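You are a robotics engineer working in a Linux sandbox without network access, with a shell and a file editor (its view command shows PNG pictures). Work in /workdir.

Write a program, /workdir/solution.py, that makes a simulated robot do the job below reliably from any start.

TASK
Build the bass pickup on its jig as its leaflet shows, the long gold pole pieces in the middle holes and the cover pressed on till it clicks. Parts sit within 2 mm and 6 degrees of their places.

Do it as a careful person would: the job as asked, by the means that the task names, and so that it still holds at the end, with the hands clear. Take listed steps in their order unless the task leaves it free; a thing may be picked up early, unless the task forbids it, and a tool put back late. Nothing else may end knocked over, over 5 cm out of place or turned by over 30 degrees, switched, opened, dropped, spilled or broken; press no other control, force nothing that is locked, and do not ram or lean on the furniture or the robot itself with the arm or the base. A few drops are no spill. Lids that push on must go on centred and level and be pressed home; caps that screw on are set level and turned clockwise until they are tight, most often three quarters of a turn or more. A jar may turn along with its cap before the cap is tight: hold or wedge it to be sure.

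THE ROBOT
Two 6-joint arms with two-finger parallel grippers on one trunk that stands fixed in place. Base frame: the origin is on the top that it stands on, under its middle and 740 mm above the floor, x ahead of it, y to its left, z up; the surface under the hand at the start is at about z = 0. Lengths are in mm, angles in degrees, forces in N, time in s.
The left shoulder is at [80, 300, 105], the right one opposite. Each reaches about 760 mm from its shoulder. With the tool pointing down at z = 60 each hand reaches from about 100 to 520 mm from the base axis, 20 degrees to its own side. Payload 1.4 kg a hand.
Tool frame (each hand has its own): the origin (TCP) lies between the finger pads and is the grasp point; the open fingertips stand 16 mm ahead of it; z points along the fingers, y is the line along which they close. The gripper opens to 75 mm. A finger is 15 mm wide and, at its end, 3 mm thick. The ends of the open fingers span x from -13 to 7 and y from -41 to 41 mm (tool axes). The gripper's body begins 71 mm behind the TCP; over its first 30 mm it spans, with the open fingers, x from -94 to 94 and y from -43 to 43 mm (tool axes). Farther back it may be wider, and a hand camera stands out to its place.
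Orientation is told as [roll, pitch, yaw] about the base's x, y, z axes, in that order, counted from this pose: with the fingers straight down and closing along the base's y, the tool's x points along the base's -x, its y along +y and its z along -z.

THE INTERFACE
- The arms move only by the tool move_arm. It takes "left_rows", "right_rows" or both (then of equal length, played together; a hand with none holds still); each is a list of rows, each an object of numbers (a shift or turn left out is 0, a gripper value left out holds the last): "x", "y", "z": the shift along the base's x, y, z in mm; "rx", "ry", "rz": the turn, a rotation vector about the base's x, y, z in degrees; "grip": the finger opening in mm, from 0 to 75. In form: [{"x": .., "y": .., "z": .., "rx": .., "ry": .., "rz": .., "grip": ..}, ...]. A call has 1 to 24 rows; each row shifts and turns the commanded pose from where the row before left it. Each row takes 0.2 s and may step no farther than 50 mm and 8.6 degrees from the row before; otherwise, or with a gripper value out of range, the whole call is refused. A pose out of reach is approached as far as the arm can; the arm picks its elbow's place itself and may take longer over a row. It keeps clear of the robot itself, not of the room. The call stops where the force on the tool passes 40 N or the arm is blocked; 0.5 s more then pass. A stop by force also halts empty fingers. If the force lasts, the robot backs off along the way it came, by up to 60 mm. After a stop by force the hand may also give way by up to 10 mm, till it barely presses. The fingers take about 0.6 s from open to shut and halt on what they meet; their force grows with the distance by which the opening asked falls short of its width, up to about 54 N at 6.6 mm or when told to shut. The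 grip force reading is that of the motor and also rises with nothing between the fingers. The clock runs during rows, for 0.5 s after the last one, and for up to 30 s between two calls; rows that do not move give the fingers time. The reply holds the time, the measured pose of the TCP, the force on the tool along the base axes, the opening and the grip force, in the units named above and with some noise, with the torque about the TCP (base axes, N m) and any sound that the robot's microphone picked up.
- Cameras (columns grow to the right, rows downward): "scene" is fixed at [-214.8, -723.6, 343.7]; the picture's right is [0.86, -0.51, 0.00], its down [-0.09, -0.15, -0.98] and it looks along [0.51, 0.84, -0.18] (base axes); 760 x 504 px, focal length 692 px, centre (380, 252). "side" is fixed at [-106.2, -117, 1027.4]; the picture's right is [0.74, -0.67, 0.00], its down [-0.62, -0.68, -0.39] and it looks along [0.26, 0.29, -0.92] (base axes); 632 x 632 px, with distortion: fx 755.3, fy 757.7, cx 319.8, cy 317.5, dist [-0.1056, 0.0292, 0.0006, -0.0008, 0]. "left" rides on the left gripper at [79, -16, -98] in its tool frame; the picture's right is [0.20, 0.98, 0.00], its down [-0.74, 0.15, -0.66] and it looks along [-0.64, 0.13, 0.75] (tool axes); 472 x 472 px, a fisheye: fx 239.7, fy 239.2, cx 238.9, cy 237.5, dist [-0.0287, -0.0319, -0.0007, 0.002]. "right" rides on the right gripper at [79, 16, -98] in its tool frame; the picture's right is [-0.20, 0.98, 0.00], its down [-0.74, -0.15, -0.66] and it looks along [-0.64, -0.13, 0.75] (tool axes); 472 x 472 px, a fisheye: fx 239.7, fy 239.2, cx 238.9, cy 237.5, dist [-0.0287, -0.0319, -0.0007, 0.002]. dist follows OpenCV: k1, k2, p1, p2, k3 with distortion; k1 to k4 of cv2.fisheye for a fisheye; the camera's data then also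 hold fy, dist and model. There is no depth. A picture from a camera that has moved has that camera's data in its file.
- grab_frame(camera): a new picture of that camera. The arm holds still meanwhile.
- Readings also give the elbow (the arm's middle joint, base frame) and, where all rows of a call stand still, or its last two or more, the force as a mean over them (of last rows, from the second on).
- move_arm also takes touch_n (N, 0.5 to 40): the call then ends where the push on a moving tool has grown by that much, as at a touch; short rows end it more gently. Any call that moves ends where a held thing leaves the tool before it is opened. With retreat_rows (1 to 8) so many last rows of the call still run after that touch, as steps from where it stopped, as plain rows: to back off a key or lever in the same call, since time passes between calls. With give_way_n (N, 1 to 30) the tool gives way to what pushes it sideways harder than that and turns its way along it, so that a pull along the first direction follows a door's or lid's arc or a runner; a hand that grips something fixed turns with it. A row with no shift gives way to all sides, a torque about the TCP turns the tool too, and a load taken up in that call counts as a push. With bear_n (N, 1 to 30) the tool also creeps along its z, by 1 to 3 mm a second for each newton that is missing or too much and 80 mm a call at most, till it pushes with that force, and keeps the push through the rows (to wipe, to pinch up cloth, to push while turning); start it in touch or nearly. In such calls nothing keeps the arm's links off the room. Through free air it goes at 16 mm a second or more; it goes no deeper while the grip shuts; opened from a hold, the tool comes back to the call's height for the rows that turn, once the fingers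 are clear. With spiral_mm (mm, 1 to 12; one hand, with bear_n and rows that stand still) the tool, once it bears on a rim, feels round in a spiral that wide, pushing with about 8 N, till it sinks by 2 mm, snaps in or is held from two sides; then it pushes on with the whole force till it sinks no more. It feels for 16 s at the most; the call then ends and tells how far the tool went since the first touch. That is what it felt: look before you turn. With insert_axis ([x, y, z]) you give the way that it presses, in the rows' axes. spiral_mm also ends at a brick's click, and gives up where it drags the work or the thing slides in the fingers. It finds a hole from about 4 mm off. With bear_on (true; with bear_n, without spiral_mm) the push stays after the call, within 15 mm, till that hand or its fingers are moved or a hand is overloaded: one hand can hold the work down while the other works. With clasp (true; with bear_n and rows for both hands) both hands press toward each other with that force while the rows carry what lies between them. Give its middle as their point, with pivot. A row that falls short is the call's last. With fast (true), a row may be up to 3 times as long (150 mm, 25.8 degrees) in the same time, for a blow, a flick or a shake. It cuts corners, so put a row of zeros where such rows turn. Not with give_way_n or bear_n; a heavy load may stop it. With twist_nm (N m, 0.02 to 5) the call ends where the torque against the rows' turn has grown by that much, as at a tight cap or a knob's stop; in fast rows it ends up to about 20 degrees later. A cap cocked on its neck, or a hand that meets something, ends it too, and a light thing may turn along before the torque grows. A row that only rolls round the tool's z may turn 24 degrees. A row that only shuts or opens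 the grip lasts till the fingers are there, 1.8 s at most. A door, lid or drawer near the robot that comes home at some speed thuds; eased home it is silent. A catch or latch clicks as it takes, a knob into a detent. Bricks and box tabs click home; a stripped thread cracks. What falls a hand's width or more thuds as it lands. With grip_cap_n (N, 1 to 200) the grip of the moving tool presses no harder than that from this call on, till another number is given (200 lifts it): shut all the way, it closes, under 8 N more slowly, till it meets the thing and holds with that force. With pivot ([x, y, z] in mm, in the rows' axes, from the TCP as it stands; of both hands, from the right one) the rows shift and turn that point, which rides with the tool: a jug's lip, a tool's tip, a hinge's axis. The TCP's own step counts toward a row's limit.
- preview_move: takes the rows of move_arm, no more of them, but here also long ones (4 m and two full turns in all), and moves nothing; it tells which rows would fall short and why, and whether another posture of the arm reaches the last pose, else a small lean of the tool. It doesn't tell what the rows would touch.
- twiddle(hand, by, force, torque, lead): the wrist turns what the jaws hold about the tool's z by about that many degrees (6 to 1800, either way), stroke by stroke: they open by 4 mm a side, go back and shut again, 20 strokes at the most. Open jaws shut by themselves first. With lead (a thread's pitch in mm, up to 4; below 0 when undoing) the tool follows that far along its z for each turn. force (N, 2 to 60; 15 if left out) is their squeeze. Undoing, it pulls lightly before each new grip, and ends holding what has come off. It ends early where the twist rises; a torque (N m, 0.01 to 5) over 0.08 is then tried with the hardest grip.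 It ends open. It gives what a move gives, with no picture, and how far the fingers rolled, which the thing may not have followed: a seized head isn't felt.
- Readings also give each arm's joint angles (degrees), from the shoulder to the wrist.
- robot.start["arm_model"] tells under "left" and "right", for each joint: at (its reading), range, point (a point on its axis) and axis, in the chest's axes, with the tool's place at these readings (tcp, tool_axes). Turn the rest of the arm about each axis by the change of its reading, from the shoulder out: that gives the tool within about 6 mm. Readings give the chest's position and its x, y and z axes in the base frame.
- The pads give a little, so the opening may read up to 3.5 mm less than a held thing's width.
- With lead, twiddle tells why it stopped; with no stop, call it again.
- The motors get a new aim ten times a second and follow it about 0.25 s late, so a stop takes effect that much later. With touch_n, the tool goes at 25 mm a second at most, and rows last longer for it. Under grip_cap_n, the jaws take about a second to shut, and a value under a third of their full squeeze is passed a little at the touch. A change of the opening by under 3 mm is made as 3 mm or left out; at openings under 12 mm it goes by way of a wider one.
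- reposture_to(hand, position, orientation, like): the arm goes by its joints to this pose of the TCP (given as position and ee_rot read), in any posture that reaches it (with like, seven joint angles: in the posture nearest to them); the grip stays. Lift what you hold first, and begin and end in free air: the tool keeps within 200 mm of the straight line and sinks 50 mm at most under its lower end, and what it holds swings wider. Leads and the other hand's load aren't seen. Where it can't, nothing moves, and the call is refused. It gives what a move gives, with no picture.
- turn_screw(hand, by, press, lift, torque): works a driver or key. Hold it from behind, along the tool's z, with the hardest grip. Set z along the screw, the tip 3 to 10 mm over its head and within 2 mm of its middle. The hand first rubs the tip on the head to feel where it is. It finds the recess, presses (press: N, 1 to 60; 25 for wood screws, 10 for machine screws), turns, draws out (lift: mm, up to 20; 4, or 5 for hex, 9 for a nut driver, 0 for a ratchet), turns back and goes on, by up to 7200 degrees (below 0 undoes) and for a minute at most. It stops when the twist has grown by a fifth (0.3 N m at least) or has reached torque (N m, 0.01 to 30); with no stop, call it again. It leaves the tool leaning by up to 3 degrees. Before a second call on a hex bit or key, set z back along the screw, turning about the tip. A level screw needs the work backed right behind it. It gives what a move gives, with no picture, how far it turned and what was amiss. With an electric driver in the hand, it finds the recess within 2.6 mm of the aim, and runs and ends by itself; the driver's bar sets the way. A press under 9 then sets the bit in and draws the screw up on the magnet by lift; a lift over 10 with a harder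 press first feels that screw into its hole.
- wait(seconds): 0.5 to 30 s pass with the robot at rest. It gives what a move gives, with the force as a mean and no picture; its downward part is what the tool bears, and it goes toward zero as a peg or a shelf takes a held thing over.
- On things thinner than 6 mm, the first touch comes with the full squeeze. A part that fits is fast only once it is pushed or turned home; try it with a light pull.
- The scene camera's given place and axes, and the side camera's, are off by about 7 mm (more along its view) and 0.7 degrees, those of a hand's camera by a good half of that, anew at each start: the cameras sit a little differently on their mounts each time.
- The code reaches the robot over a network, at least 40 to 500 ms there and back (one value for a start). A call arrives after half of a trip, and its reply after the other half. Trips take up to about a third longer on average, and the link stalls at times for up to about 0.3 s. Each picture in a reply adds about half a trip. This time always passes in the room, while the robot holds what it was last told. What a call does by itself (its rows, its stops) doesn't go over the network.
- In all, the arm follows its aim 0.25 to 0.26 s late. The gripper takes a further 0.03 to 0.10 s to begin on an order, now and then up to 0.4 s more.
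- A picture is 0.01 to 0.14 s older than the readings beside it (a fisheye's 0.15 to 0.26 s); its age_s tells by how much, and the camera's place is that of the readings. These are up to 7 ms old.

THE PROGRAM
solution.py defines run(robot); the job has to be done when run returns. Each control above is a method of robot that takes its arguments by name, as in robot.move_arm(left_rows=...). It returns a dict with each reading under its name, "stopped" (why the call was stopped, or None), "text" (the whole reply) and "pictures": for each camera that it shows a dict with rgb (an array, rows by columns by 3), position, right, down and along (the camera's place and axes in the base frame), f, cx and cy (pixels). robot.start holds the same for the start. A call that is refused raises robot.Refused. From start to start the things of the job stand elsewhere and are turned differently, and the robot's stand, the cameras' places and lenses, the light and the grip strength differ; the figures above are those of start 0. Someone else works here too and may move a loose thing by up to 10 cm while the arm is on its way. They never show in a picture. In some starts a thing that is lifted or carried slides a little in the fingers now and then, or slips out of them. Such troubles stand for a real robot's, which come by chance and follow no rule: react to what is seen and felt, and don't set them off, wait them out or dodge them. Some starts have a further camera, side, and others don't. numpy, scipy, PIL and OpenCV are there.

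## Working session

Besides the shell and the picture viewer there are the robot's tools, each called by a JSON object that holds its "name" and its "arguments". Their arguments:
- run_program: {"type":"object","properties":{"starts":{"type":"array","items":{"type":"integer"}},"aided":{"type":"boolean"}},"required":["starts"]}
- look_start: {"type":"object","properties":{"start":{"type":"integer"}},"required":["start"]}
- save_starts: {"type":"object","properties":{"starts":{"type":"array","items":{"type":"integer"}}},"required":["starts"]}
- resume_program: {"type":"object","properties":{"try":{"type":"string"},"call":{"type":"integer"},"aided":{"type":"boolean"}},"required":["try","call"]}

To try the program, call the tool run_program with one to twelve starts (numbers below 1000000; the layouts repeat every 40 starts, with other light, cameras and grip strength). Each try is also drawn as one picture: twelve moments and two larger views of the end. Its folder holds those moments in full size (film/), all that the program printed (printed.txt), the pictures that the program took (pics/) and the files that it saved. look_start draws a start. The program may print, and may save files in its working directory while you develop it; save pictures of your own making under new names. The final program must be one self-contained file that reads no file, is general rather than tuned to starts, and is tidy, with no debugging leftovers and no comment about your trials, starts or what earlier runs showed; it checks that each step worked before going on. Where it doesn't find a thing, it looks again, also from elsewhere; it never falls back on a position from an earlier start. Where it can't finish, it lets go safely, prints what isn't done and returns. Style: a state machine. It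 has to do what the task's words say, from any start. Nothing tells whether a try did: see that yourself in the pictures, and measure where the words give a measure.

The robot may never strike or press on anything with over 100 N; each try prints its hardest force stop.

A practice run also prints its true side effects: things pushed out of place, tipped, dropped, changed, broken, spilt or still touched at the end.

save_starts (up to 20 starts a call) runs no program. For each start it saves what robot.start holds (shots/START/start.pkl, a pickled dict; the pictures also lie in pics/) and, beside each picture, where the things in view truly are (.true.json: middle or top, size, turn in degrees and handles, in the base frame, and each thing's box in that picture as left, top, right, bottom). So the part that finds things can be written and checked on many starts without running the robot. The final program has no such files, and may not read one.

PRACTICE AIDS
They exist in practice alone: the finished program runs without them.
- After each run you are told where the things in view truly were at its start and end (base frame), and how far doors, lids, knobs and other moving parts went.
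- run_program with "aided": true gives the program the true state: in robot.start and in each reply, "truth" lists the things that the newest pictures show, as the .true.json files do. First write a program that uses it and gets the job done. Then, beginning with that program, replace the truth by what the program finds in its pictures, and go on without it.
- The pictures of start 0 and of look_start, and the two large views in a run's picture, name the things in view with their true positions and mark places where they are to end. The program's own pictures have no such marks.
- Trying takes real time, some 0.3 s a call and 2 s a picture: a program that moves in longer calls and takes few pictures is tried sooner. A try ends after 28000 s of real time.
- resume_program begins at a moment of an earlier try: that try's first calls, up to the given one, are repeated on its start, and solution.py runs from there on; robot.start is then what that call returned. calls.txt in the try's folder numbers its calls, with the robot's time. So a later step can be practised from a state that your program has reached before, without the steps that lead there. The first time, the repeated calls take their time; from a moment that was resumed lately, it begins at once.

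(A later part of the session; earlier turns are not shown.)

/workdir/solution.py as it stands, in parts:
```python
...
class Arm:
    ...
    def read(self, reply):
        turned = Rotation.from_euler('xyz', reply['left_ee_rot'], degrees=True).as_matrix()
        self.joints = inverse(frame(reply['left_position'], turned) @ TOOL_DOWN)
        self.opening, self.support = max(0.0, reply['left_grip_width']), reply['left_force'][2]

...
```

{"name": "run_program", "arguments": {"starts": [538,539,540,541,556,567,573,549,559,551,554,562]}}

```text
start 538: the program ran to its end; ended at 749 s after 572 calls; force stops 0; side effects: none; picture: runs/049_start538/film.png
truly, at the start (base frame, mm): brass baseplate middle [274.0, 219.0, 23.0], turned 50.0 degrees; black coil middle [300.0, 246.0, 8.0], turned -60.0 degrees; cream coil middle [52.0, 138.0, 8.0], turned -171.0 degrees; short silver pole piece middle [169.0, -76.0, 16.0], turned -122.0 degrees; long gold pole piece middle [260.0, -83.0, 17.0], turned -122.0 degrees; long gold pole piece middle [158.0, -19.0, 17.0], turned -122.0 degrees; short silver pole piece middle [203.0, -97.0, 16.0], turned -122.0 degrees; short silver pole piece middle [226.0, -61.0, 16.0], turned -122.0 degrees; long gold pole piece middle [135.0, -55.0, 17.0], turned -122.0 degrees; long gold pole piece middle [237.0, -118.0, 17.0], turned -122.0 degrees; short silver pole piece middle [192.0, -40.0, 16.0], turned -122.0 degrees; blue pickup cover middle [318.0, 99.0, 9.0], turned -81.0 degrees; white pickguard middle [431.0, -248.0, 16.0], turned -90.0 degrees; cream pickup ring middle [335.0, -292.0, 18.0], turned -90.0 degrees; ribbed parts board middle [380.0, -250.0, 7.0], turned -90.0 degrees; cream pickup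 ring middle [335.0, -208.0, 18.0], turned -90.0 degrees
truly, at the end (base frame, mm): brass baseplate middle [210.0, 110.0, 35.0], turned -90.0 degrees; black coil middle [198.0, 111.0, 39.0], turned -90.0 degrees; cream coil middle [222.0, 111.0, 39.0], turned 90.0 degrees; short silver pole piece middle [198.0, 82.0, 40.0], turned -150.0 degrees; long gold pole piece middle [222.0, 120.0, 42.0], turned -60.0 degrees; long gold pole piece middle [198.0, 120.0, 42.0], turned -150.0 degrees; short silver pole piece middle [222.0, 82.0, 40.0], turned -149.0 degrees; short silver pole piece middle [222.0, 139.0, 40.0], turned -58.0 degrees; long gold pole piece middle [198.0, 101.0, 42.0], turned -135.0 degrees; long gold pole piece middle [222.0, 101.0, 42.0], turned -59.0 degrees; short silver pole piece middle [198.0, 139.0, 40.0], turned -57.0 degrees; blue pickup cover middle [210.0, 110.0, 40.0], turned -90.0 degrees; cream pickup ring middle [335.0, -292.0, 18.0], turned -90.0 degrees; ribbed parts board middle [380.0, -250.0, 7.0], turned -90.0 degrees; white pickguard middle [431.0, -248.0, 16.0], turned -90.0 degrees; preamp battery middle [225.0, -325.0, 9.0], turned 0.0 degrees
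Setback: the black coil did not get over its seat.
Setback: the silver pole did not go in.
Setback: the silver pole did not go in.

start 539: the program ran to its end; ended at 684 s after 331 calls; force stops 0; side effects: none; picture: runs/049_start539/film.png
truly, at the start (base frame, mm): brass baseplate middle [417.0, 342.0, 16.0], turned -85.0 degrees; black coil middle [434.0, 427.0, 8.0], turned 93.0 degrees; cream coil middle [349.0, 366.0, 8.0], turned 142.0 degrees; short silver pole piece middle [281.0, 25.0, 16.0], turned -63.0 degrees; long gold pole piece middle [333.0, 99.0, 17.0], turned -63.0 degrees; long gold pole piece middle [226.0, 45.0, 17.0], turned -63.0 degrees; short silver pole piece middle [316.0, 43.0, 16.0], turned -63.0 degrees; short silver pole piece middle [297.0, 81.0, 16.0], turned -63.0 degrees; long gold pole piece middle [245.0, 7.0, 17.0], turned -63.0 degrees; long gold pole piece middle [352.0, 61.0, 17.0], turned -63.0 degrees; short silver pole piece middle [262.0, 63.0, 16.0], turned -63.0 degrees; blue pickup cover middle [417.0, 208.0, 9.0], turned -83.0 degrees; cream pickup ring middle [385.0, -192.0, 18.0], turned -90.0 degrees; preamp battery middle [275.0, -225.0, 9.0], turned 0.0 degrees; ribbed parts board middle [430.0, -150.0, 7.0], turned -90.0 degrees; white pickguard middle [481.0, -148.0, 16.0], turned -90.0 degrees
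truly, at the end (base frame, mm): brass baseplate middle [260.0, 210.0, 35.0], turned 90.0 degrees; black coil middle [247.0, 210.0, 39.0], turned -90.0 degrees; cream coil middle [271.0, 210.0, 39.0], turned 90.0 degrees; short silver pole piece middle [271.0, 239.0, 40.0], turned -15.0 degrees; long gold pole piece middle [247.0, 201.0, 42.0], turned 0.0 degrees; long gold pole piece middle [271.0, 201.0, 42.0], turned -14.0 degrees; short silver pole piece middle [247.0, 239.0, 40.0], turned -14.0 degrees; short silver pole piece middle [247.0, 182.0, 40.0], turned -14.0 degrees; long gold pole piece middle [271.0, 219.0, 42.0], turned -14.0 degrees; long gold pole piece middle [247.0, 220.0, 42.0], turned 15.0 degrees; short silver pole piece middle [271.0, 182.0, 40.0], turned -14.0 degrees; blue pickup cover middle [259.0, 210.0, 40.0], turned -90.0 degrees; preamp battery middle [275.0, -225.0, 9.0], turned 0.0 degrees; pole piece holder middle [290.0, 49.0, 6.0], turned -63.0 degrees; cream pickup ring middle [385.0, -192.0, 18.0], turned -90.0 degrees; baseplate rest middle [235.0, 378.0, 8.0], turned -90.0 degrees
Setback: the silver pole did not go in.

start 540: the program ran to its end; ended at 620 s after 326 calls; force stops 0; side effects: none; picture: runs/049_start540/film.png
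truly, at the start (base frame, mm): brass baseplate middle [379.0, 293.0, 23.0], turned 36.0 degrees; black coil middle [360.0, 273.0, 8.0], turned -109.0 degrees; cream coil middle [86.0, 132.0, 8.0], turned 127.0 degrees; short silver pole piece middle [301.0, -54.0, 16.0], turned -60.0 degrees; long gold pole piece middle [350.0, 22.0, 17.0], turned -60.0 degrees; long gold pole piece middle [246.0, -38.0, 17.0], turned -60.0 degrees; short silver pole piece middle [336.0, -34.0, 16.0], turned -60.0 degrees; short silver pole piece middle [315.0, 2.0, 16.0], turned -60.0 degrees; long gold pole piece middle [267.0, -74.0, 17.0], turned -60.0 degrees; long gold pole piece middle [371.0, -14.0, 17.0], turned -60.0 degrees; short silver pole piece middle [280.0, -18.0, 16.0], turned -60.0 degrees; blue pickup cover middle [418.0, 117.0, 9.0], turned -80.0 degrees; cream pickup ring middle [385.0, -292.0, 18.0], turned -90.0 degrees; ribbed parts board middle [430.0, -250.0, 7.0], turned -90.0 degrees; cream pickup ring middle [385.0, -208.0, 18.0], turned -90.0 degrees; white pickguard middle [481.0, -248.0, 16.0], turned -90.0 degrees
truly, at the end (base frame, mm): brass baseplate middle [260.0, 110.0, 35.0], turned -90.0 degrees; black coil middle [249.0, 110.0, 39.0], turned 90.0 degrees; cream coil middle [273.0, 110.0, 39.0], turned 90.0 degrees; short silver pole piece middle [273.0, 139.0, 40.0], turned 0.0 degrees; long gold pole piece middle [249.0, 100.0, 42.0], turned -89.0 degrees; long gold pole piece middle [273.0, 101.0, 42.0], turned 0.0 degrees; short silver pole piece middle [248.0, 139.0, 40.0], turned -14.0 degrees; short silver pole piece middle [249.0, 82.0, 40.0], turned -104.0 degrees; long gold pole piece middle [273.0, 120.0, 42.0], turned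 0.0 degrees; long gold pole piece middle [248.0, 120.0, 42.0], turned 46.0 degrees; short silver pole piece middle [273.0, 82.0, 40.0], turned -90.0 degrees; blue pickup cover middle [260.0, 110.0, 40.0], turned -90.0 degrees; cream pickup ring middle [385.0, -292.0, 18.0], turned -90.0 degrees; preamp battery middle [275.0, -325.0, 9.0], turned 0.0 degrees; black pickup middle [275.0, -260.0, 10.0], turned -90.0 degrees; ribbed parts board middle [430.0, -250.0, 7.0], turned -90.0 degrees

start 541: the program ran to its end; ended at 563 s after 320 calls; force stops 0; side effects: none; picture: runs/049_start541/film.png
truly, at the start (base frame, mm): brass baseplate middle [370.0, 349.0, 22.0], turned -55.0 degrees; black coil middle [123.0, 117.0, 8.0], turned 6.0 degrees; cream coil middle [377.0, 363.0, 8.0], turned 149.0 degrees; short silver pole piece middle [220.0, -33.0, 16.0], turned -103.0 degrees; long gold pole piece middle [308.0, -11.0, 17.0], turned -103.0 degrees; long gold pole piece middle [191.0, 17.0, 17.0], turned -103.0 degrees; short silver pole piece middle [259.0, -43.0, 16.0], turned -103.0 degrees; short silver pole piece middle [269.0, -2.0, 16.0], turned -103.0 degrees; long gold pole piece middle [182.0, -24.0, 17.0], turned -103.0 degrees; long gold pole piece middle [298.0, -52.0, 17.0], turned -103.0 degrees; short silver pole piece middle [230.0, 8.0, 16.0], turned -103.0 degrees; blue pickup cover middle [402.0, 105.0, 9.0], turned -125.0 degrees; cream pickup ring middle [385.0, -242.0, 18.0], turned -90.0 degrees; ribbed parts board middle [430.0, -200.0, 7.0], turned -90.0 degrees; white pickguard middle [481.0, -198.0, 16.0], turned -90.0 degrees; preamp battery middle [275.0, -275.0, 9.0], turned 0.0 degrees
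truly, at the end (base frame, mm): brass baseplate middle [260.0, 160.0, 35.0], turned -90.0 degrees; black coil middle [249.0, 160.0, 39.0], turned -90.0 degrees; cream coil middle [273.0, 160.0, 39.0], turned 90.0 degrees; short silver pole piece middle [248.0, 131.0, 40.0], turned -47.0 degrees; long gold pole piece middle [273.0, 170.0, 42.0], turned -58.0 degrees; long gold pole piece middle [249.0, 169.0, 42.0], turned -45.0 degrees; short silver pole piece middle [273.0, 131.0, 40.0], turned -44.0 degrees; short silver pole piece middle [272.0, 188.0, 40.0], turned -45.0 degrees; long gold pole piece middle [248.0, 150.0, 42.0], turned -31.0 degrees; long gold pole piece middle [273.0, 150.0, 42.0], turned -45.0 degrees; short silver pole piece middle [249.0, 188.0, 40.0], turned -45.0 degrees; blue pickup cover middle [260.0, 160.0, 40.0], turned 90.0 degrees; cream pickup ring middle [385.0, -242.0, 18.0], turned -90.0 degrees; preamp battery middle [275.0, -275.0, 9.0], turned 0.0 degrees; baseplate rest middle [235.0, 328.0, 8.0], turned -90.0 degrees; black pickup middle [275.0, -210.0, 10.0], turned -90.0 degrees
Setback: the gold pole did not go in.

start 556: the program ran to its end; ended at 560 s after 328 calls; force stops 0; side effects: none; picture: runs/049_start556/film.png
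truly, at the start (base frame, mm): brass baseplate middle [176.0, 403.0, 19.0], turned 74.0 degrees; black coil middle [430.0, 370.0, 8.0], turned -86.0 degrees; cream coil middle [316.0, 506.0, 8.0], turned -65.0 degrees; short silver pole piece middle [157.0, 140.0, 16.0], turned -98.0 degrees; long gold pole piece middle [242.0, 171.0, 17.0], turned -98.0 degrees; long gold pole piece middle [123.0, 187.0, 17.0], turned -98.0 degrees; short silver pole piece middle [197.0, 135.0, 16.0], turned -98.0 degrees; short silver pole piece middle [202.0, 177.0, 16.0], turned -98.0 degrees; long gold pole piece middle [118.0, 146.0, 17.0], turned -98.0 degrees; long gold pole piece middle [236.0, 130.0, 17.0], turned -98.0 degrees; short silver pole piece middle [163.0, 182.0, 16.0], turned -98.0 degrees; blue pickup cover middle [393.0, 224.0, 9.0], turned -76.0 degrees; bass pickup leaflet middle [575.0, 326.0, 133.0], turned -85.0 degrees; cream pickup ring middle [385.0, -92.0, 18.0], turned -90.0 degrees; preamp battery middle [275.0, -125.0, 9.0], turned 0.0 degrees; guitar body leaflet middle [643.0, -375.0, 183.0], turned -90.0 degrees
truly, at the end (base frame, mm): brass baseplate middle [260.0, 311.0, 35.0], turned 90.0 degrees; black coil middle [248.0, 310.0, 39.0], turned -90.0 degrees; cream coil middle [272.0, 311.0, 39.0], turned -90.0 degrees; short silver pole piece middle [248.0, 282.0, 40.0], turned -44.0 degrees; long gold pole piece middle [272.0, 320.0, 42.0], turned -60.0 degrees; long gold pole piece middle [249.0, 320.0, 42.0], turned -76.0 degrees; short silver pole piece middle [272.0, 282.0, 40.0], turned -46.0 degrees; short silver pole piece middle [273.0, 339.0, 40.0], turned -54.0 degrees; long gold pole piece middle [248.0, 301.0, 42.0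], turned -45.0 degrees; long gold pole piece middle [272.0, 301.0, 42.0], turned -60.0 degrees; short silver pole piece middle [248.0, 339.0, 40.0], turned -76.0 degrees; blue pickup cover middle [260.0, 310.0, 40.0], turned 90.0 degrees; baseplate rest middle [132.0, 405.0, 8.0], turned -59.0 degrees; pole piece holder middle [181.0, 156.0, 6.0], turned -98.0 degrees; guitar body leaflet middle [643.0, -375.0, 183.0], turned -90.0 degrees; preamp battery middle [275.0, -125.0, 9.0], turned 0.0 degrees

start 567: the program ran to its end; ended at 556 s after 315 calls; force stops 0; side effects: none; picture: runs/049_start567/film.png
truly, at the start (base frame, mm): brass baseplate middle [153.0, 459.0, 22.0], turned -23.0 degrees; black coil middle [303.0, 518.0, 8.0], turned -142.0 degrees; cream coil middle [367.0, 414.0, 8.0], turned -106.0 degrees; short silver pole piece middle [243.0, 148.0, 16.0], turned -89.0 degrees; long gold pole piece middle [323.0, 191.0, 17.0], turned -89.0 degrees; long gold pole piece middle [203.0, 190.0, 17.0], turned -89.0 degrees; short silver pole piece middle [283.0, 149.0, 16.0], turned -89.0 degrees; short silver pole piece middle [283.0, 191.0, 16.0], turned -89.0 degrees; long gold pole piece middle [203.0, 148.0, 17.0], turned -89.0 degrees; long gold pole piece middle [323.0, 149.0, 17.0], turned -89.0 degrees; short silver pole piece middle [243.0, 190.0, 16.0], turned -89.0 degrees; blue pickup cover middle [366.0, 277.0, 9.0], turned -99.0 degrees; bass pickup leaflet middle [527.0, 326.0, 133.0], turned -87.0 degrees; pole piece holder middle [263.0, 170.0, 6.0], turned -89.0 degrees; cream pickup ring middle [385.0, -92.0, 18.0], turned -90.0 degrees; preamp battery middle [275.0, -125.0, 9.0], turned 0.0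 degrees
truly, at the end (base frame, mm): brass baseplate middle [260.0, 310.0, 35.0], turned -90.0 degrees; black coil middle [249.0, 309.0, 39.0], turned -90.0 degrees; cream coil middle [273.0, 310.0, 39.0], turned 90.0 degrees; short silver pole piece middle [273.0, 338.0, 40.0], turned -45.0 degrees; long gold pole piece middle [248.0, 300.0, 42.0], turned -76.0 degrees; long gold pole piece middle [273.0, 300.0, 42.0], turned -46.0 degrees; short silver pole piece middle [249.0, 338.0, 40.0], turned -44.0 degrees; short silver pole piece middle [248.0, 281.0, 40.0], turned -57.0 degrees; long gold pole piece middle [273.0, 319.0, 42.0], turned -30.0 degrees; long gold pole piece middle [249.0, 319.0, 42.0], turned -45.0 degrees; short silver pole piece middle [273.0, 281.0, 40.0], turned -59.0 degrees; blue pickup cover middle [260.0, 310.0, 40.0], turned 90.0 degrees; pole piece holder middle [264.0, 169.0, 6.0], turned -89.0 degrees; baseplate rest middle [189.0, 482.0, 8.0], turned -112.0 degrees; bass pickup leaflet middle [527.0, 326.0, 133.0], turned -87.0 degrees; guitar body leaflet middle [643.0, -375.0, 183.0], turned -90.0 degrees

start 573: the program ran to its end; ended at 555 s after 309 calls; force stops 0; side effects: none; picture: runs/049_start573/film.png
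truly, at the start (base frame, mm): brass baseplate middle [176.0, 175.0, 7.0], turned 89.0 degrees; black coil middle [330.0, 498.0, 8.0], turned -12.0 degrees; cream coil middle [113.0, 424.0, 8.0], turned -3.0 degrees; short silver pole piece middle [322.0, 117.0, 16.0], turned -76.0 degrees; long gold pole piece middle [390.0, 176.0, 17.0], turned -76.0 degrees; long gold pole piece middle [274.0, 148.0, 17.0], turned -76.0 degrees; short silver pole piece middle [361.0, 126.0, 16.0], turned -76.0 degrees; short silver pole piece middle [351.0, 167.0, 16.0], turned -76.0 degrees; long gold pole piece middle [284.0, 107.0, 17.0], turned -76.0 degrees; long gold pole piece middle [400.0, 136.0, 17.0], turned -76.0 degrees; short silver pole piece middle [313.0, 158.0, 16.0], turned -76.0 degrees; blue pickup cover middle [395.0, 303.0, 9.0], turned -76.0 degrees; bass pickup leaflet middle [584.0, 293.0, 133.0], turned -93.0 degrees; pole piece holder middle [337.0, 142.0, 6.0], turned -76.0 degrees; cream pickup ring middle [385.0, -92.0, 18.0], turned -90.0 degrees; preamp battery middle [275.0, -125.0, 9.0], turned 0.0 degrees
truly, at the end (base frame, mm): brass baseplate middle [260.0, 309.0, 35.0], turned -90.0 degrees; black coil middle [248.0, 309.0, 39.0], turned 90.0 degrees; cream coil middle [272.0, 309.0, 39.0], turned 90.0 degrees; short silver pole piece middle [272.0, 338.0, 40.0], turned -44.0 degrees; long gold pole piece middle [248.0, 300.0, 42.0], turned 0.0 degrees; long gold pole piece middle [272.0, 300.0, 42.0], turned -44.0 degrees; short silver pole piece middle [248.0, 337.0, 40.0], turned -45.0 degrees; short silver pole piece middle [248.0, 281.0, 40.0], turned -45.0 degrees; long gold pole piece middle [272.0, 319.0, 42.0], turned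 -31.0 degrees; long gold pole piece middle [248.0, 319.0, 42.0], turned 0.0 degrees; short silver pole piece middle [272.0, 281.0, 40.0], turned -45.0 degrees; blue pickup cover middle [260.0, 310.0, 40.0], turned 90.0 degrees; baseplate rest middle [235.0, 478.0, 8.0], turned -90.0 degrees; pole piece holder middle [339.0, 141.0, 6.0], turned -76.0 degrees; guitar body leaflet middle [643.0, -375.0, 183.0], turned -90.0 degrees; preamp battery middle [275.0, -125.0, 9.0], turned 0.0 degrees

start 549: the program ran to its end; ended at 761 s after 364 calls; force stops 0; side effects: none; picture: runs/049_start549/film.png
truly, at the start (base frame, mm): brass baseplate middle [223.0, 338.0, 7.0], turned 1.0 degrees; black coil middle [278.0, 432.0, 8.0], turned 118.0 degrees; cream coil middle [-61.0, 319.0, 8.0], turned -47.0 degrees; short silver pole piece middle [180.0, 3.0, 16.0], turned -62.0 degrees; long gold pole piece middle [231.0, 78.0, 17.0], turned -62.0 degrees; long gold pole piece middle [125.0, 21.0, 17.0], turned -62.0 degrees; short silver pole piece middle [215.0, 22.0, 16.0], turned -62.0 degrees; short silver pole piece middle [195.0, 59.0, 16.0], turned -62.0 degrees; long gold pole piece middle [145.0, -16.0, 17.0], turned -62.0 degrees; long gold pole piece middle [250.0, 41.0, 17.0], turned -62.0 degrees; short silver pole piece middle [160.0, 40.0, 16.0], turned -62.0 degrees; blue pickup cover middle [274.0, 199.0, 9.0], turned -88.0 degrees; knurled cap nut middle [451.0, -195.0, 8.0], turned -90.0 degrees; white pickguard middle [381.0, -148.0, 16.0], turned -90.0 degrees; cream pickup ring middle [285.0, -192.0, 18.0], turned -90.0 degrees; bass pickup leaflet middle [481.0, 204.0, 133.0], turned -81.0 degrees
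truly, at the end (base frame, mm): brass baseplate middle [160.0, 210.0, 35.0], turned -90.0 degrees; black coil middle [148.0, 211.0, 39.0], turned -90.0 degrees; cream coil middle [172.0, 210.0, 39.0], turned 90.0 degrees; short silver pole piece middle [172.0, 239.0, 40.0], turned -75.0 degrees; long gold pole piece middle [148.0, 201.0, 42.0], turned 0.0 degrees; long gold pole piece middle [172.0, 201.0, 42.0], turned 14.0 degrees; short silver pole piece middle [148.0, 239.0, 40.0], turned 45.0 degrees; short silver pole piece middle [148.0, 182.0, 40.0], turned 0.0 degrees; long gold pole piece middle [172.0, 220.0, 42.0], turned 14.0 degrees; long gold pole piece middle [148.0, 220.0, 42.0], turned 0.0 degrees; short silver pole piece middle [172.0, 182.0, 40.0], turned -76.0 degrees; blue pickup cover middle [160.0, 210.0, 40.0], turned -90.0 degrees; guitar body leaflet middle [543.0, -475.0, 183.0], turned -90.0 degrees; baseplate rest middle [135.0, 378.0, 8.0], turned -90.0 degrees; pole piece holder middle [187.0, 32.0, 6.0], turned -62.0 degrees; cream pickup ring middle [285.0, -192.0, 18.0], turned -90.0 degrees

start 559: the program ran to its end; ended at 839 s after 367 calls; force stops 0; side effects: none; picture: runs/049_start559/film.png
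truly, at the start (base frame, mm): brass baseplate middle [274.0, 436.0, 7.0], turned -18.0 degrees; black coil middle [-52.0, 303.0, 8.0], turned -1.0 degrees; cream coil middle [32.0, 155.0, 8.0], turned -56.0 degrees; short silver pole piece middle [183.0, -8.0, 16.0], turned -63.0 degrees; long gold pole piece middle [235.0, 67.0, 17.0], turned -63.0 degrees; long gold pole piece middle [128.0, 11.0, 17.0], turned -63.0 degrees; short silver pole piece middle [219.0, 11.0, 16.0], turned -63.0 degrees; short silver pole piece middle [199.0, 48.0, 16.0], turned -63.0 degrees; long gold pole piece middle [148.0, -26.0, 17.0], turned -63.0 degrees; long gold pole piece middle [254.0, 29.0, 17.0], turned -63.0 degrees; short silver pole piece middle [164.0, 30.0, 16.0], turned -63.0 degrees; blue pickup cover middle [247.0, 208.0, 9.0], turned -90.0 degrees; knurled cap nut middle [451.0, -195.0, 8.0], turned -90.0 degrees; white pickguard middle [381.0, -148.0, 16.0], turned -90.0 degrees; bass pickup leaflet middle [479.0, 207.0, 133.0], turned -84.0 degrees; cream pickup ring middle [285.0, -192.0, 18.0], turned -90.0 degrees
truly, at the end (base frame, mm): brass baseplate middle [160.0, 211.0, 35.0], turned 90.0 degrees; black coil middle [148.0, 211.0, 39.0], turned 90.0 degrees; cream coil middle [173.0, 211.0, 39.0], turned -90.0 degrees; short silver pole piece middle [173.0, 239.0, 40.0], turned -90.0 degrees; long gold pole piece middle [148.0, 201.0, 42.0], turned -14.0 degrees; long gold pole piece middle [173.0, 201.0, 42.0], turned 15.0 degrees; short silver pole piece middle [148.0, 239.0, 40.0], turned -46.0 degrees; short silver pole piece middle [148.0, 182.0, 40.0], turned 0.0 degrees; long gold pole piece middle [173.0, 220.0, 42.0], turned 14.0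 degrees; long gold pole piece middle [148.0, 220.0, 42.0], turned -15.0 degrees; short silver pole piece middle [173.0, 182.0, 40.0], turned -90.0 degrees; blue pickup cover middle [160.0, 210.0, 40.0], turned -90.0 degrees; guitar body leaflet middle [546.0, -475.0, 183.0], turned -91.0 degrees; baseplate rest middle [135.0, 378.0, 8.0], turned -90.0 degrees; cream pickup ring middle [285.0, -192.0, 18.0], turned -90.0 degrees; pole piece holder middle [193.0, 18.0, 6.0], turned -63.0 degrees
Setback: the silver pole did not go in.

start 551: the program ran to its end; ended at 848 s after 364 calls; force stops 0; side effects: none; picture: runs/049_start551/film.png
truly, at the start (base frame, mm): brass baseplate middle [368.0, 147.0, 17.0], turned 111.0 degrees; black coil middle [154.0, 173.0, 8.0], turned -113.0 degrees; cream coil middle [370.0, 258.0, 8.0], turned 20.0 degrees; short silver pole piece middle [274.0, -98.0, 16.0], turned -109.0 degrees; long gold pole piece middle [363.0, -84.0, 17.0], turned -109.0 degrees; long gold pole piece middle [250.0, -45.0, 17.0], turned -109.0 degrees; short silver pole piece middle [312.0, -111.0, 16.0], turned -109.0 degrees; short silver pole piece middle [326.0, -71.0, 16.0], turned -109.0 degrees; long gold pole piece middle [236.0, -85.0, 17.0], turned -109.0 degrees; long gold pole piece middle [350.0, -123.0, 17.0], turned -109.0 degrees; short silver pole piece middle [288.0, -58.0, 16.0], turned -109.0 degrees; blue pickup cover middle [401.0, 51.0, 9.0], turned -85.0 degrees; cream pickup ring middle [385.0, -292.0, 18.0], turned -90.0 degrees; ribbed parts board middle [430.0, -250.0, 7.0], turned -90.0 degrees; cream pickup ring middle [385.0, -208.0, 18.0], turned -90.0 degrees; white pickguard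 middle [481.0, -248.0, 16.0], turned -90.0 degrees
truly, at the end (base frame, mm): brass baseplate middle [261.0, 110.0, 35.0], turned 90.0 degrees; black coil middle [249.0, 110.0, 39.0], turned -90.0 degrees; cream coil middle [273.0, 110.0, 39.0], turned -90.0 degrees; short silver pole piece middle [249.0, 82.0, 40.0], turned -134.0 degrees; long gold pole piece middle [273.0, 120.0, 42.0], turned -60.0 degrees; long gold pole piece middle [249.0, 120.0, 42.0], turned -47.0 degrees; short silver pole piece middle [273.0, 82.0, 40.0], turned -135.0 degrees; short silver pole piece middle [273.0, 139.0, 40.0], turned -57.0 degrees; long gold pole piece middle [249.0, 101.0, 42.0], turned -135.0 degrees; long gold pole piece middle [273.0, 100.0, 42.0], turned -59.0 degrees; short silver pole piece middle [249.0, 139.0, 40.0], turned -57.0 degrees; blue pickup cover middle [260.0, 110.0, 40.0], turned -90.0 degrees; cream pickup ring middle [385.0, -292.0, 18.0], turned -90.0 degrees; preamp battery middle [275.0, -325.0, 9.0], turned 0.0 degrees; black pickup middle [275.0, -260.0, 10.0], turned -90.0 degrees; ribbed parts board middle [430.0, -250.0, 7.0], turned -90.0 degrees

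start 554: the program ran to its end; ended at 626 s after 332 calls; force stops 0; side effects: none; picture: runs/049_start554/film.png
truly, at the start (base frame, mm): brass baseplate middle [87.0, 124.0, 23.0], turned 154.0 degrees; black coil middle [353.0, 241.0, 8.0], turned 33.0 degrees; cream coil middle [94.0, 146.0, 8.0], turned -120.0 degrees; short silver pole piece middle [200.0, -90.0, 16.0], turned -78.0 degrees; long gold pole piece middle [269.0, -32.0, 17.0], turned -78.0 degrees; long gold pole piece middle [152.0, -58.0, 17.0], turned -78.0 degrees; short silver pole piece middle [239.0, -82.0, 16.0], turned -78.0 degrees; short silver pole piece middle [230.0, -41.0, 16.0], turned -78.0 degrees; long gold pole piece middle [161.0, -99.0, 17.0], turned -78.0 degrees; long gold pole piece middle [278.0, -73.0, 17.0], turned -78.0 degrees; short silver pole piece middle [191.0, -49.0, 16.0], turned -78.0 degrees; blue pickup cover middle [401.0, 68.0, 9.0], turned -86.0 degrees; cream pickup ring middle [385.0, -292.0, 18.0], turned -90.0 degrees; ribbed parts board middle [430.0, -250.0, 7.0], turned -90.0 degrees; cream pickup ring middle [385.0, -208.0, 18.0], turned -90.0 degrees; white pickguard middle [481.0, -248.0, 16.0], turned -90.0 degrees
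truly, at the end (base frame, mm): brass baseplate middle [260.0, 110.0, 35.0], turned 90.0 degrees; black coil middle [248.0, 110.0, 39.0], turned -90.0 degrees; cream coil middle [271.0, 110.0, 39.0], turned -90.0 degrees; short silver pole piece middle [271.0, 138.0, 40.0], turned -11.0 degrees; long gold pole piece middle [248.0, 101.0, 42.0], turned -15.0 degrees; long gold pole piece middle [271.0, 100.0, 42.0], turned 1.0 degrees; short silver pole piece middle [248.0, 138.0, 40.0], turned -13.0 degrees; short silver pole piece middle [248.0, 82.0, 40.0], turned -105.0 degrees; long gold pole piece middle [271.0, 119.0, 42.0], turned 0.0 degrees; long gold pole piece middle [248.0, 120.0, 42.0], turned -14.0 degrees; short silver pole piece middle [271.0, 81.0, 40.0], turned -13.0 degrees; blue pickup cover middle [260.0, 110.0, 40.0], turned -90.0 degrees; cream pickup ring middle [385.0, -292.0, 18.0], turned -90.0 degrees; preamp battery middle [275.0, -325.0, 9.0], turned 0.0 degrees; black pickup middle [275.0, -260.0, 10.0], turned -90.0 degrees; ribbed parts board middle [430.0, -250.0, 7.0], turned -90.0 degrees

start 562: the program ran to its end; ended at 625 s after 347 calls; force stops 0; side effects: none; picture: runs/049_start562/film.png
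truly, at the start (base frame, mm): brass baseplate middle [55.0, 483.0, 22.0], turned -52.0 degrees; black coil middle [75.0, 494.0, 8.0], turned -101.0 degrees; cream coil middle [412.0, 596.0, 8.0], turned -124.0 degrees; short silver pole piece middle [235.0, 231.0, 16.0], turned -115.0 degrees; long gold pole piece middle [325.0, 235.0, 17.0], turned -115.0 degrees; long gold pole piece middle [216.0, 286.0, 17.0], turned -115.0 degrees; short silver pole piece middle [272.0, 214.0, 16.0], turned -115.0 degrees; short silver pole piece middle [289.0, 252.0, 16.0], turned -115.0 degrees; long gold pole piece middle [199.0, 247.0, 17.0], turned -115.0 degrees; long gold pole piece middle [308.0, 197.0, 17.0], turned -115.0 degrees; short silver pole piece middle [253.0, 269.0, 16.0], turned -115.0 degrees; blue pickup cover middle [401.0, 434.0, 9.0], turned -66.0 degrees; pole piece holder middle [262.0, 241.0, 6.0], turned -115.0 degrees; bass pickup leaflet middle [588.0, 378.0, 133.0], turned -95.0 degrees; cream pickup ring middle [385.0, 92.0, 18.0], turned -90.0 degrees; guitar body leaflet middle [643.0, -275.0, 183.0], turned -90.0 degrees
truly, at the end (base frame, mm): brass baseplate middle [260.0, 409.0, 35.0], turned -90.0 degrees; black coil middle [248.0, 409.0, 39.0], turned -90.0 degrees; cream coil middle [272.0, 409.0, 39.0], turned -90.0 degrees; short silver pole piece middle [248.0, 381.0, 40.0], turned -122.0 degrees; long gold pole piece middle [272.0, 419.0, 42.0], turned -104.0 degrees; long gold pole piece middle [248.0, 419.0, 42.0], turned -166.0 degrees; short silver pole piece middle [272.0, 381.0, 40.0], turned -91.0 degrees; short silver pole piece middle [272.0, 438.0, 40.0], turned -104.0 degrees; long gold pole piece middle [248.0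, 400.0, 42.0], turned -134.0 degrees; long gold pole piece middle [272.0, 400.0, 42.0], turned -90.0 degrees; short silver pole piece middle [248.0, 438.0, 40.0], turned -134.0 degrees; blue pickup cover middle [260.0, 410.0, 40.0], turned 90.0 degrees; pole piece holder middle [261.0, 241.0, 6.0], turned -115.0 degrees; baseplate rest middle [235.0, 578.0, 8.0], turned -90.0 degrees; guitar bridge middle [280.0, -540.0, 8.0], turned -90.0 degrees; guitar body leaflet middle [643.0, -275.0, 183.0], turned -90.0 degrees
Setback: the fingers did not get over the cream coil.
Setback: the gold pole did not go in.
```

```bash
cd /workdir && cmp solution.py sol_049.py && echo same && wc -l solution.py && python -c "import ast;ast.parse(open('solution.py').read());print('parses')" && grep -nE "open\(|pickle|truth|np\.load|imwrite|imread|\.save\(" solution.py; grep -n "print(" solution.py
```

```text
same
1476 solution.py
parses
1002:        print(f'Setback: {trouble}.')
1469:        print('Not done:', ', '.join(step.part for step in STEPS[len(self.built):]))
```

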